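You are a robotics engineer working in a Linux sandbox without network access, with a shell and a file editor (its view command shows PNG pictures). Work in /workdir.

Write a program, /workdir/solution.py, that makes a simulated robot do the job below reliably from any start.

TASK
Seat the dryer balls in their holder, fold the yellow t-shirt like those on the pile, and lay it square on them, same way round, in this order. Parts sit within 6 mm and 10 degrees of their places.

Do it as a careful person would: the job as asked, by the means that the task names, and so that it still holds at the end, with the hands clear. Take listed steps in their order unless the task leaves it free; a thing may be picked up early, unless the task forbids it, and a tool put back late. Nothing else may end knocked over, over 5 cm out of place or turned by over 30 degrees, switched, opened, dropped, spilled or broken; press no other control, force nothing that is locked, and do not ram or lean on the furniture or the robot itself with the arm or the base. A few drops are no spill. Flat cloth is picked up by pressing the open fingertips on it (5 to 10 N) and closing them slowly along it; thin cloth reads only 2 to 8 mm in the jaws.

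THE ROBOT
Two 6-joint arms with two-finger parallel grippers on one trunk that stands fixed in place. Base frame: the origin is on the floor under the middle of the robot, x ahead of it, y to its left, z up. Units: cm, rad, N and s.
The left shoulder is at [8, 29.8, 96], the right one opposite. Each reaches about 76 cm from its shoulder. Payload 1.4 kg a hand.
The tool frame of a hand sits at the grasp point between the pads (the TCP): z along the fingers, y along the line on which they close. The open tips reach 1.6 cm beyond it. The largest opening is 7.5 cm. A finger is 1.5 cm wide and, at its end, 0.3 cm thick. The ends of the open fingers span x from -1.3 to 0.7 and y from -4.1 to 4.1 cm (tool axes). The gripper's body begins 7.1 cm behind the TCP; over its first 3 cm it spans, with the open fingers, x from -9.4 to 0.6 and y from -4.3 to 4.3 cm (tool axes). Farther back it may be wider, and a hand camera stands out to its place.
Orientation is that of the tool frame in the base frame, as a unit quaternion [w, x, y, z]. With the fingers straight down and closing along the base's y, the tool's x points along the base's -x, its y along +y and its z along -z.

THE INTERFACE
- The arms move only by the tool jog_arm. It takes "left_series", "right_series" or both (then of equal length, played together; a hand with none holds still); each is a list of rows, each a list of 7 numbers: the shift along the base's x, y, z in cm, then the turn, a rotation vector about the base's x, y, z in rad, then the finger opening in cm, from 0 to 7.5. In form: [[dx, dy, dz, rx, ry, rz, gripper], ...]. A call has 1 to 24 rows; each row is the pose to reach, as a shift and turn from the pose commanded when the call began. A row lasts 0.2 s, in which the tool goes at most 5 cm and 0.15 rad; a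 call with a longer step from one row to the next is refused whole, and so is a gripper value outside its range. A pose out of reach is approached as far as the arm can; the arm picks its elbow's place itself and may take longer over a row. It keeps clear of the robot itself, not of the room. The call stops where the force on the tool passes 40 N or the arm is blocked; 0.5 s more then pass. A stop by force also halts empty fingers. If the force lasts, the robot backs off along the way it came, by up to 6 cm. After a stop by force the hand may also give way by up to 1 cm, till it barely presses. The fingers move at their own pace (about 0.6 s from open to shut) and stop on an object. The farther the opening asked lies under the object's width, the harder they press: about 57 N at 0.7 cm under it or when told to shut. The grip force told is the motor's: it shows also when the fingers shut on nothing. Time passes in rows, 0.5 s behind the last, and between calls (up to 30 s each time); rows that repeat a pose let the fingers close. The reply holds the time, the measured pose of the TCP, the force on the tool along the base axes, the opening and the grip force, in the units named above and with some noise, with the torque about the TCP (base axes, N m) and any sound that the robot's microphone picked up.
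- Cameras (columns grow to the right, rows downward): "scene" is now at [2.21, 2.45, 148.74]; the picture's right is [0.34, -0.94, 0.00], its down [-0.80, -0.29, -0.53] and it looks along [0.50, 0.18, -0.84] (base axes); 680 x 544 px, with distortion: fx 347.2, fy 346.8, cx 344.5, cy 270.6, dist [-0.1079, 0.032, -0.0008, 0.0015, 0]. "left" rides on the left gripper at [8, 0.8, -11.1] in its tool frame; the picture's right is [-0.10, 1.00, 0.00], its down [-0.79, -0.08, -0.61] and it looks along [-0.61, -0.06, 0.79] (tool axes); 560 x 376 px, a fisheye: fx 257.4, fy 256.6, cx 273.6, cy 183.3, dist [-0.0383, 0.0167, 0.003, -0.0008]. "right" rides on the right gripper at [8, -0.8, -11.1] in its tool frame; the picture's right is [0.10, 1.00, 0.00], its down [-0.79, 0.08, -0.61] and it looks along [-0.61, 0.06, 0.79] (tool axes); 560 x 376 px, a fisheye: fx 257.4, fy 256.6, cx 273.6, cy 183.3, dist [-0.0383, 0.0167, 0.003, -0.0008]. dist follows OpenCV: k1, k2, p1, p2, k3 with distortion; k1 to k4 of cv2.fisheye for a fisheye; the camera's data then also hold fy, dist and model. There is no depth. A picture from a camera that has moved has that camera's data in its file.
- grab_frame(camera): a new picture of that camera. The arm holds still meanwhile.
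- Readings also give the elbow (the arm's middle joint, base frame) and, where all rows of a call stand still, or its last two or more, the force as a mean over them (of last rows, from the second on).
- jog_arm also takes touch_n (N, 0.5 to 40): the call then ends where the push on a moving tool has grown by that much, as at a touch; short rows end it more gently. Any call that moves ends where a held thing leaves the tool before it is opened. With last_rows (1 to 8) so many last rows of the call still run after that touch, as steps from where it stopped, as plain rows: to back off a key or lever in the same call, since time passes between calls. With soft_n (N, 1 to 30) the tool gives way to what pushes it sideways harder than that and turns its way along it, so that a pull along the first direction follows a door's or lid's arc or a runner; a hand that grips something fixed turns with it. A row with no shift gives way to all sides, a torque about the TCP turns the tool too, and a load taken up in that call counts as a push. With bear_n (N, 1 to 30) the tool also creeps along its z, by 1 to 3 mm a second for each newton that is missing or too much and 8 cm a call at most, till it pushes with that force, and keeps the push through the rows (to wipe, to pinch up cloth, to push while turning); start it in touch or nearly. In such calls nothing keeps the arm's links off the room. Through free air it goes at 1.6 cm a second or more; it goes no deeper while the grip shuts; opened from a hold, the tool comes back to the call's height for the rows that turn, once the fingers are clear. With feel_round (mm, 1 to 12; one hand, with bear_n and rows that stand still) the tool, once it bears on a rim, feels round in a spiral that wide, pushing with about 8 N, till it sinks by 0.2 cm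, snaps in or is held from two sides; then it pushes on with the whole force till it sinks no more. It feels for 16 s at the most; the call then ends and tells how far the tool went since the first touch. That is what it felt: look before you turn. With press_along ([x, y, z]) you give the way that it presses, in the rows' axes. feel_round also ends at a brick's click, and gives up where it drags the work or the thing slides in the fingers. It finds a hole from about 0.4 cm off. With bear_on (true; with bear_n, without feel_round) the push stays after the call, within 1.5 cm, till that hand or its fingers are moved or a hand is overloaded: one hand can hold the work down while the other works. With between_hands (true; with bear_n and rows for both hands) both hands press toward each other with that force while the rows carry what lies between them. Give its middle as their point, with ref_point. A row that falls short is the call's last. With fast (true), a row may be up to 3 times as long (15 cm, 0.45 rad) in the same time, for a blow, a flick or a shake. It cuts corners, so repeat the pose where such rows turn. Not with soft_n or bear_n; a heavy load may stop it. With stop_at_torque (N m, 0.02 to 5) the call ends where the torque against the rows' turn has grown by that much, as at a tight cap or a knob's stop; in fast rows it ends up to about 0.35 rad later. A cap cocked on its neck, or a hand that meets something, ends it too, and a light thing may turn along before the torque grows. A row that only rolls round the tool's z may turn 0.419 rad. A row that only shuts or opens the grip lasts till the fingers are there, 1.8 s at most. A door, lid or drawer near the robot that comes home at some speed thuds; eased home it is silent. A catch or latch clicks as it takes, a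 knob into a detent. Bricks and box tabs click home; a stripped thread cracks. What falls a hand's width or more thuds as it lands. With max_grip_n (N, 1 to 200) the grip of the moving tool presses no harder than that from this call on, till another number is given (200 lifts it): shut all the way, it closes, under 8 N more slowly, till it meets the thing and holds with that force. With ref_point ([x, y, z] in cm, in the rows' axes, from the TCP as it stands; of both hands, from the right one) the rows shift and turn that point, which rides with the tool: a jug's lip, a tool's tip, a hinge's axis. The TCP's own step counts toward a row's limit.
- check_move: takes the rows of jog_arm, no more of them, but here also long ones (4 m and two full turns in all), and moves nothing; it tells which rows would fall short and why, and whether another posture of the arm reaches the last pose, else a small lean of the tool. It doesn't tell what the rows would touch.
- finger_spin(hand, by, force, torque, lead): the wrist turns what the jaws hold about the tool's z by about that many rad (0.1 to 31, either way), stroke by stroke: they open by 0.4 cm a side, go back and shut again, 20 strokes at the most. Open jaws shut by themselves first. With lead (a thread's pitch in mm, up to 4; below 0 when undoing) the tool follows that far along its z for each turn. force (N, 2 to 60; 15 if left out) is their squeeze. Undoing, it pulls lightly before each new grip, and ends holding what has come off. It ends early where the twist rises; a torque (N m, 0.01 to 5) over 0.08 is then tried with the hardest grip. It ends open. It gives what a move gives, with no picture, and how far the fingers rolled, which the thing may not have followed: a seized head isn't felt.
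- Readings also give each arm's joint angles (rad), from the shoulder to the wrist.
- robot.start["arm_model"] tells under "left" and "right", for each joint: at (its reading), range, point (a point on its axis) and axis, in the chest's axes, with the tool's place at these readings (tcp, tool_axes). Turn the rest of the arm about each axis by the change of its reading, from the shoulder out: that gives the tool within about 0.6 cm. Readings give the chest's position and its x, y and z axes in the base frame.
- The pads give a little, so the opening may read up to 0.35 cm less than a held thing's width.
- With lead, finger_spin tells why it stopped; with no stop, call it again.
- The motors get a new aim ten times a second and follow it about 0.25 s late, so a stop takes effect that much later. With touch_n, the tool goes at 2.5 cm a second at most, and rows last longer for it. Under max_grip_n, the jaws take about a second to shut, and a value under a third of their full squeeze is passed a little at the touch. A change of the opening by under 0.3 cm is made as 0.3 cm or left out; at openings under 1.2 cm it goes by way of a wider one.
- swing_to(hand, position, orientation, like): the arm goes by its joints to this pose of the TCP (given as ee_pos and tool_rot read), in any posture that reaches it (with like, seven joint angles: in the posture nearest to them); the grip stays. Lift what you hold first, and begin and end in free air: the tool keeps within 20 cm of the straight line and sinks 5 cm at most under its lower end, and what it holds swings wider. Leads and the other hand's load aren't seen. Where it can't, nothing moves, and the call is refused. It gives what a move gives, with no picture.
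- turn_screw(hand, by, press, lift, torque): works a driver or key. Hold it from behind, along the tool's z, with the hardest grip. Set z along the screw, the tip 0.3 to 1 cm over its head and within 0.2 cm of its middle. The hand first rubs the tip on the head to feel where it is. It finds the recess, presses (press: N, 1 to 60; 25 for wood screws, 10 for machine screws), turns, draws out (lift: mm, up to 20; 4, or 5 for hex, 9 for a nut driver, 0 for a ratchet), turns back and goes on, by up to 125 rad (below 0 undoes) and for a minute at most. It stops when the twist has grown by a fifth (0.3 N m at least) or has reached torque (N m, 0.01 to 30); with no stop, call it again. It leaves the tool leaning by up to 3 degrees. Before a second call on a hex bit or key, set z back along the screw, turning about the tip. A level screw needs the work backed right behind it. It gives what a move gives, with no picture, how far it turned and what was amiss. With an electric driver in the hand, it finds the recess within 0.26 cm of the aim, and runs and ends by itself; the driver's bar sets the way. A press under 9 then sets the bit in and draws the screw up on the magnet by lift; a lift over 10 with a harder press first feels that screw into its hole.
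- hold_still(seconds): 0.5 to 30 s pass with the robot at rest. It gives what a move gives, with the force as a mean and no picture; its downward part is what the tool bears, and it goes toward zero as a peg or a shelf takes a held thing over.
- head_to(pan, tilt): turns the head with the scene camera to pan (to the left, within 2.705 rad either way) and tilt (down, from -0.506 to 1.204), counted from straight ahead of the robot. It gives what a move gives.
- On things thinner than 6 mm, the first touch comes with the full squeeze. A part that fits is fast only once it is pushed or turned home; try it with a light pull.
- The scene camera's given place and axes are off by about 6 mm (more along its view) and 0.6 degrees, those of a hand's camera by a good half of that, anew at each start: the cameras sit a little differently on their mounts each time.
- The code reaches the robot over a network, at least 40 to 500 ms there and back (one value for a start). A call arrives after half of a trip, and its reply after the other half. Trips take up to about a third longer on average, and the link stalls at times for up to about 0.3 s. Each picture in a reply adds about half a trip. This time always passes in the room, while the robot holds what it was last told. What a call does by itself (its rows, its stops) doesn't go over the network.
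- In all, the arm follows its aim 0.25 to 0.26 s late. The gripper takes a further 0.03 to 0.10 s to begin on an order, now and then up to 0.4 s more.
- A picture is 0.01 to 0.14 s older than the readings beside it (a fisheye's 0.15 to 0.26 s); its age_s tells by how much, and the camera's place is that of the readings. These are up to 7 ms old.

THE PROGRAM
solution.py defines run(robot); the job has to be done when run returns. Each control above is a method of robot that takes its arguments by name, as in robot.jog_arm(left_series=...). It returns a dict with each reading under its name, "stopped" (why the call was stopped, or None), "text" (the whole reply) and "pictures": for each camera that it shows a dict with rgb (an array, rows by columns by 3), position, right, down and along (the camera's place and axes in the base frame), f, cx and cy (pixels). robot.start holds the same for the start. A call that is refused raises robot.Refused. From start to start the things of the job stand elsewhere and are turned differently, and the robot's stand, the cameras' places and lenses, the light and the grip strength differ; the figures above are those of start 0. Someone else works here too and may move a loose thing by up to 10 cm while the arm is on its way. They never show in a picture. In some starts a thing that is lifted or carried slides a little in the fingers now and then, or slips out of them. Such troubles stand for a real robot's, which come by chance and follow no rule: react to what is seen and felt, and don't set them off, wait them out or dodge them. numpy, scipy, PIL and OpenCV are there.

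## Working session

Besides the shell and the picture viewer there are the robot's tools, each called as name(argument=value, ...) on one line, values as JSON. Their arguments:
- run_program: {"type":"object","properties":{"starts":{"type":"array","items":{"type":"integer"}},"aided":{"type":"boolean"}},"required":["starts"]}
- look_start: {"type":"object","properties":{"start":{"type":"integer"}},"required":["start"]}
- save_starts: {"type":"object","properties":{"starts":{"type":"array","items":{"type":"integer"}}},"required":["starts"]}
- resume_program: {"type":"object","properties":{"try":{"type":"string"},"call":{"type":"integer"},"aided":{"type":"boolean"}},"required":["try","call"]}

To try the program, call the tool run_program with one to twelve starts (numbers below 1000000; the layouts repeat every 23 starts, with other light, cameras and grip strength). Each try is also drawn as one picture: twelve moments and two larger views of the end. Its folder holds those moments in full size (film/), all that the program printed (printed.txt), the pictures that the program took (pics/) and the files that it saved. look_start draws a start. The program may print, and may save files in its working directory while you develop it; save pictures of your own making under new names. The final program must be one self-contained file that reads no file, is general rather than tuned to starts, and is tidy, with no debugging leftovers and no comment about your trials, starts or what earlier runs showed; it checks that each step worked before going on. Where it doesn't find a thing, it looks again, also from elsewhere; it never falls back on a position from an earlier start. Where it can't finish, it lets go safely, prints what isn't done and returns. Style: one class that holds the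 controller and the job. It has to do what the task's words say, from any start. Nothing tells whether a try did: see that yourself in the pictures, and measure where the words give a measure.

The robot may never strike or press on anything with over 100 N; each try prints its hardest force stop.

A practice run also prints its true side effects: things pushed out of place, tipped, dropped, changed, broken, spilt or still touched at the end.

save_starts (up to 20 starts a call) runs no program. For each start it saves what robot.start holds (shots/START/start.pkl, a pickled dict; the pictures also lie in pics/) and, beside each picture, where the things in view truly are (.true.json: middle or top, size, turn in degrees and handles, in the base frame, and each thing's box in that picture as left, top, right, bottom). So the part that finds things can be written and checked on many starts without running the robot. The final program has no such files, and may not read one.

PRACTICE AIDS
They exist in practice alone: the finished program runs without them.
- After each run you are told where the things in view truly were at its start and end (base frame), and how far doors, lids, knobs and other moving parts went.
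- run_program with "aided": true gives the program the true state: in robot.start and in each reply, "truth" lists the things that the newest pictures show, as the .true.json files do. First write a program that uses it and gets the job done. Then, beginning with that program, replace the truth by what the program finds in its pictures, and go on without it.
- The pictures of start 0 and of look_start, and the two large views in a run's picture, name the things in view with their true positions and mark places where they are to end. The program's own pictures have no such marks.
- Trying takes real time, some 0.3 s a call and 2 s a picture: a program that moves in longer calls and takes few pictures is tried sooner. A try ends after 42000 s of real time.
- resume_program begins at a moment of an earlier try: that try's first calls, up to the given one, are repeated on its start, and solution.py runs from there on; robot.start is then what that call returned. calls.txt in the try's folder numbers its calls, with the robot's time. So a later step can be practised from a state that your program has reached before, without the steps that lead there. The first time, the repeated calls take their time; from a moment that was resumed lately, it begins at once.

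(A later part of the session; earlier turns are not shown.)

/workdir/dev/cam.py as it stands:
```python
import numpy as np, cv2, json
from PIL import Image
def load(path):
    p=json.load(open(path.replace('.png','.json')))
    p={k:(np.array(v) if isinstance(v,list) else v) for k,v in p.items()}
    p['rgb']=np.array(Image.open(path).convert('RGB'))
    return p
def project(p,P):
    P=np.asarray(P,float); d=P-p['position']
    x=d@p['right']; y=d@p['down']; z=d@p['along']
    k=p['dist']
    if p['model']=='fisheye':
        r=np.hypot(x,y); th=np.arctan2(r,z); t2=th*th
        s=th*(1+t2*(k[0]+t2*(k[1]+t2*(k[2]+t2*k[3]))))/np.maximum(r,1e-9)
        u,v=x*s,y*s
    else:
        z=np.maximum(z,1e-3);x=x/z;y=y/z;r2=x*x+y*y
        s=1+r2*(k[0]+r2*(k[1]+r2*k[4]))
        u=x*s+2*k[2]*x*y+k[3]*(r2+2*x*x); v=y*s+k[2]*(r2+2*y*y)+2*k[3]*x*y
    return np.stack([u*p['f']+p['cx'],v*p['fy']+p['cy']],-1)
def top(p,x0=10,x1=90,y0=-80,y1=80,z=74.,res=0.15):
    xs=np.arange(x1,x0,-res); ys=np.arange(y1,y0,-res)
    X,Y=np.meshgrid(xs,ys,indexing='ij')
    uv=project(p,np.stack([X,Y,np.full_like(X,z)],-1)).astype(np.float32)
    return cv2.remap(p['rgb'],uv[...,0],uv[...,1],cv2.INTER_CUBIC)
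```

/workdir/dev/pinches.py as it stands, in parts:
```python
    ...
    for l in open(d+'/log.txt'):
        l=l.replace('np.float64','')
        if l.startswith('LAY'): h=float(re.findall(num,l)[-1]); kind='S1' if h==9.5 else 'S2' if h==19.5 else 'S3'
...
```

View /tmp/a.png

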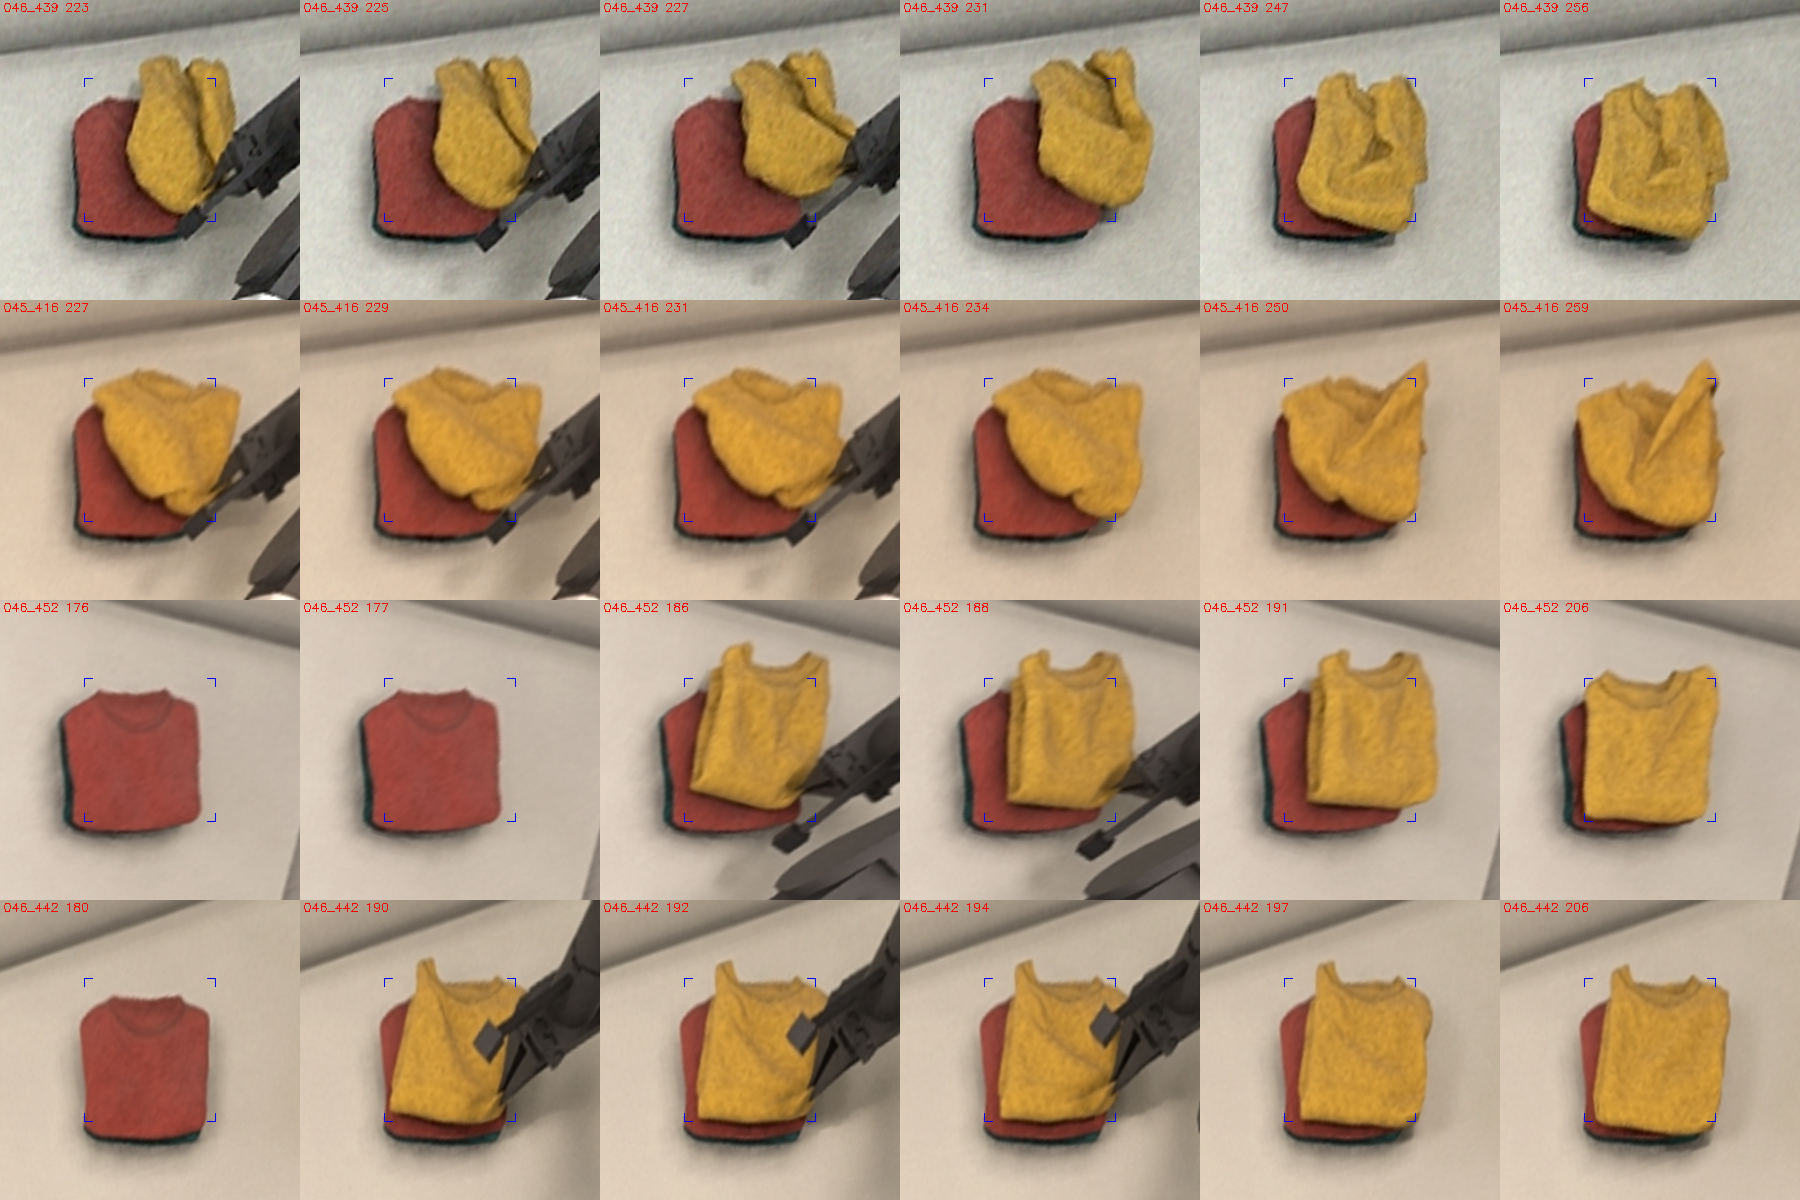

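```bash
cd /workdir; python3 dev/sides.py 046_start445 046_start439 046_start452 046_start449; for s in 445 439 452; do echo == $s; awk '/^SIDE/{f=1} /HALF/{f=0} f' runs/046_start$s/log.txt | grep -E '^SIDE|more|drawn|closed|excess|edges|fold edge|shift' | sed 's/array//g; s/np.float64//g' | tr -s ' ' | sed -E 's/([0-9]\.[0-9]{2})[0-9]+/\1/g' | cut -c1-150; done
```

```text
== 445
SIDE left left 4.46 12.85 6.95 r 61.98
SIDE left right 29.18 19.8 2.0 r 41.51
 shift right [-1.1 0. ] + [0.8 0.7] n 113 cost 0.16
 closed right 306.1 [32.1 2.8 74.4] [2.0, 1.5, 5.5] 0.24
 drawn True 308.6 [(([31.5, -4.2, 76.9]), 0.24, [1.6, 0.9, 0.3])]
 shift left [-1.5 0.2] + [-0.4 0.9] n 146 cost 0.17
 closed left 321.1 [55.7 -6.2 74.6] [-4.6, 2.2, 6.8] 0.21
 drawn True 323.9 [(([ 31.4, -14.7, 77. ]), 0.24, [-0.1, 0.2, 0.7]), (([ 54.7, -11.1, 76.6]), 0.21, [-1.1, 1.6, 0.3])]
 fold edge [9.1 9.1 9. 8.9 8.6 8.5 8.3 8.1 7.9 8.2 8.1 8.4 8.5 8.3] dragged 1.01 [([ 31.4, -14.7, 77. ]), ([ 54.7, -11.1, 76.6])]
 more {'left': (2.49), 'right': (0.73)} {'left': (7.8), 'right': (7.8)}
 drawn True 326.3 [(([ 31.1, -15.5, 76.7]), 0.24, [1.1, 0.5, -0.6]), (([ 54.6, -13.7, 76.8]), 0.21, [4.0, -2.7, 0.0])]
 fold edge [7.6 7.9 8. 8. 7.8 7.8 7.9 7.6 7.5 7.5 7.7 7.8 7.8 7.7] dragged 0.95 [([ 31.1, -15.5, 76.7]), ([ 54.6, -13.7, 76.8])]
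 more {'left': (0.13), 'right': (0.0)} {'left': (7.8), 'right': (7.8)}
 edges [9.5 9.5 8.8 9.1 9.1 8.9 8.9 8.8 8.8 8.8 8.7 8.6 8.7 8.7 8.8 8.7] [14.3 14.2 13.9 20.8]
 excess {'left': (0.76), 'right': (0.02)}
SIDE right right 0.99 12.25 7.55 r 54.85
SIDE right left 29.1 18.51 3.29 r 62.02
 shift left [-1.5 0.2] + [ 1.1 -0.2] n 246 cost 0.35
 closed left 369.1 [ 32.1 -27.6 75.4] [0.3, 2.3, 5.4] 0.21
 drawn True 371.1 [(([ 31.5, -20.5, 77. ]), 0.21, [0.2, -2.0, -1.4])]
 shift right [-0.7 0.4] + [-0.7 -0.4] n 161 cost 0.21
 closed right 382.6 [ 60.1 -21. 74.3] [-1.6, 0.3, 6.2] 0.24
 drawn True 385.2 [(([ 32.3, -11.5, 76.8]), 0.21, [0.8, -0.6, 0.0]), (([ 59.4, -16.8, 76.2]), 0.24, [-1.3, -0.8, -0.3])]
 fold edge [9.5 9.4 9.4 9.4 9.3 8.9 8.7 8.4 8.2 8.1 8. 7.9 7.8 7.4] dragged 0.81 [([ 32.3, -11.5, 76.8]), ([ 59.4, -16.8, 76.2])]
 more {'right': (4.0), 'left': (1.27)} {'right': (6.6), 'left': (7.18)}
 drawn True 387.7 [(([ 32.4, -10.2, 76.6]), 0.21, [0.0, -1.0, 0.1]), (([ 59.6, -12.9, 76.3]), 0.24, [-2.3, -0.7, -0.1])]
 fold edge [6.6 7.6 7.9 8. 8.1 8. 7.9 7.8 7.9 7.8 7.7 7.6 7.3 7. ] dragged 0.64 [([ 32.4, -10.2, 76.6]), ([ 59.6, -12.9, 76.3])]
 more {'right': (2.34), 'left': (0.85)} {'right': (6.6), 'left': (7.18)}
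 drawn True 390.1 [(([32.4, -9.3, 76.6]), 0.21, [0.3, -1.6, -1.9]), (([ 59.7, -10.6, 75.7]), 0.24, [1.6, 0.1, 0.1])]
 edges [7.3 7.4 7.5 7.6 7.6 7.7 7.6 7.7 7.7 7.6 7.4 7.5 7.5 7.3 7.2 6.9] [9.7 9.2 8.7 8.6]
 excess {'right': (0.91), 'left': (0.30)}
== 439
SIDE left left 3.97 12.91 6.89 r 61.74
SIDE left right 28.56 20.09 1.71 r 53.0
 shift right [-0.3 -1.3] + [-0.2 0.5] n 107 cost 0.12
 closed right 217.0 [37.8 11.7 74.5] [-0.5, -2.1, 5.6] 0.23
 drawn True 219.3 [(([37.3, 4.5, 76.7]), 0.23, [1.8, 2.7, -0.4])]
 shift left [-1.1 -0.6] + [0.4 0.7] n 153 cost 0.37
 closed left 230.6 [62.2 3.2 75. ] [-2.2, 0.6, 4.4] 0.2
 drawn True 233.2 [(([37.1, -6.3, 77.2]), 0.23, [0.4, 1.0, -0.3]), (([61.4, -2.2, 76.5]), 0.2, [3.7, -2.5, -0.8])]
 fold edge [9.6 9.1 9. 8.5 8.4 8.1 8. 7.5 7.7 7.7 7.6 7.7 7.8 7.9] dragged 0.94 [([37.1, -6.3, 77.2]), ([61.4, -2.2, 76.5])]
 more {'left': (2.80), 'right': (0.0)} {'left': (7.8), 'right': (7.8)}
 drawn True 234.8 [(([37.1, -6.3, 77.2]), 0.23, [0.1, 0.7, 0.3]), (([61.3, -5. , 76.7]), 0.2, [-4.9, 3.3, 0.3])]
 fold edge [8.7 8.3 8.2 8.1 8. 7.9 7.8 7.7 7.5 7.5 7.4 7.6 7.9 7.9] dragged 0.81 [([37.1, -6.3, 77.2]), ([61.3, -5. , 76.7])]
 more {'left': (1.07), 'right': (0.0)} {'left': (7.8), 'right': (7.8)}
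 drawn True 236.2 [(([37.1, -6.3, 77.2]), 0.23, [1.2, 0.2, -0.2]), (([61.4, -5.8, 76.2]), 0.2, [4.2, -2.8, -1.5])]
 edges [9.2 9.1 9. 8.9 8.8 8.9 8.8 8.7 8.6 8.5 8.4 8.3 8.4 8.7 8.8 8.8] [13.5 13.4 13.5 21.1]
 excess {'left': (0.58), 'right': (0.13)}
SIDE right right 1.61 12.24 7.56 r 60.02
SIDE right left 28.53 19.73 2.07 r 61.95
 shift left [-1.1 -0.6] + [ 1. -1.6] n 190 cost 0.53
 closed left 273.5 [ 37.4 -25.6 75.7] [0.3, 0.0, 4.9] 0.47
 drawn True 275.6 [(([ 36.9, -17.1, 77.3]), 0.27, [0.8, -1.9, -1.2])]
 shift right [-0.4 -1. ] + [0.5 0.3] n 91 cost 0.1
 closed right 287.1 [ 65.9 -17.4 73.9] [-1.7, -0.5, 5.4] 0.27
 drawn True 289.5 [(([37.7, -7.2, 77.4]), 0.27, [1.2, -0.8, 0.2]), (([ 65.3, -13. , 76.7]), 0.27, [0.2, -0.1, 0.3])]
 fold edge [6.8 6.9 6.8 6.8 7. 6.9 6.9 6.8 6.7 6.6 6.5 6.7 6.6 6.7] dragged 1.62 [([37.7, -7.2, 77.4]), ([ 65.3, -13. , 76.7])]
 more {'right': (0.0), 'left': (0.0)} {'right': (7.11), 'left': (7.63)}
 edges [9.2 8.7 8.3 8.3 8.2 8.1 8.1 8. 7.9 7.6 7.5 7.3 7.3 7.1 6.9 6.9] [7.2 7.1 6.9 7.3]
 excess {'right': (0.53), 'left': (-1.96)}
== 452
SIDE left left 1.7 13.29 6.51 r 61.29
SIDE left right 27.11 21.05 0.75 r 58.63
 shift right [-0.3 0.5] + [-1.3 0.2] n 184 cost 0.3
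 closed right 189.1 [38.1 20.1 75.6] [-0.4, -0.5, 4.9] 0.25
 drawn True 191.2 [(([37.3, 11.3, 77.5]), 0.25, [0.1, -1.1, 0.1])]
 shift left [-0.7 -0.3] + [1.1 1.5] n 130 cost 0.24
 closed left 201.2 [65.8 11.3 74.8] [0.6, -0.3, 4.8] 0.15
 drawn True 203.6 [(([37.6, -0.3, 77.7]), 0.25, [1.0, 0.6, 0.2]), (([64.9, 5.2, 76.8]), 0.15, [0.1, 0.2, 0.0])]
 fold edge [9.1 9.1 8.7 8.3 8.1 8.1 7.9 7.9 7.9 7.7 7.7 7.7 7.8 7.8] dragged 1.31 [([37.6, -0.3, 77.7]), ([64.9, 5.2, 76.8])]
 more {'left': (2.12), 'right': (0.0)} {'left': (7.8), 'right': (7.8)}
 drawn True 205.0 [(([37.6, -0.3, 77.7]), 0.25, [1.1, -0.1, 0.8]), (([65.1, 3. , 76.9]), 0.15, [-4.3, 2.1, 1.0])]
 fold edge [8.9 8.7 8.3 7.9 7.9 7.9 7.7 7.7 7.5 7.5 7.5 7.7 7.8 7.8] dragged 1.31 [([37.6, -0.3, 77.7]), ([65.1, 3. , 76.9])]
 more {'left': (1.31), 'right': (0.0)} {'left': (7.8), 'right': (7.8)}
 drawn True 206.2 [(([37.6, -0.3, 77.7]), 0.25, [-0.1, 1.0, -0.3]), (([65.1, 1.6, 77. ]), 0.15, [2.0, 0.2, 0.4])]
 edges [9.3 9.3 9.5 9.5 9.3 9.3 9.3 9.1 9.1 8.9 8.9 8.7 8.9 9.1 9.1 9. ] [12.9 12.9 12.9 20.7]
 excess {'left': (0.47), 'right': (0.05)}
SIDE right right 1.66 12.25 7.55 r 61.18
SIDE right left 28.5 21.21 0.59 r 60.61
 shift left [-0.7 -0.3] + [ 0.8 -0.3] n 124 cost 0.18
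 closed left 223.4 [ 39.1 -23.6 75.1] [-1.4, 1.6, 3.3] 0.28
 drawn True 225.5 [(([ 38.5, -14. , 77.2]), 0.28, [1.5, -2.4, -1.0])]
 shift right [-0.3 0.5] + [1.2 0.3] n 51 cost 0.33
 closed right 234.9 [ 66.4 -12.6 75.6] [-0.7, 0.2, 5.8] 0.25
 drawn True 237.3 [(([39.4, -2.2, 77.4]), 0.28, [0.6, -1.2, 0.1]), (([65.6, -8.5, 77.1]), 0.25, [-2.8, -1.0, 0.3])]
 fold edge [6.5 6.6 6.5 6.8 6.7 6.7 6.9 6.9 7. 7.3 7.4 7.5 7.6 7.7] dragged 1.56 [([39.4, -2.2, 77.4]), ([65.6, -8.5, 77.1])]
 more {'right': (0.0), 'left': (0.0)} {'right': (7.38), 'left': (8.35)}
 edges [8.3 7.7 7.6 7.9 8. 8.1 8.2 8.3 8.5 8.7 8.7 8.8 9.1 9.1 9.3 9.3] [6.8 6.7 6.1 5.1]
 excess {'right': (-0.64), 'left': (-0.57)}
```

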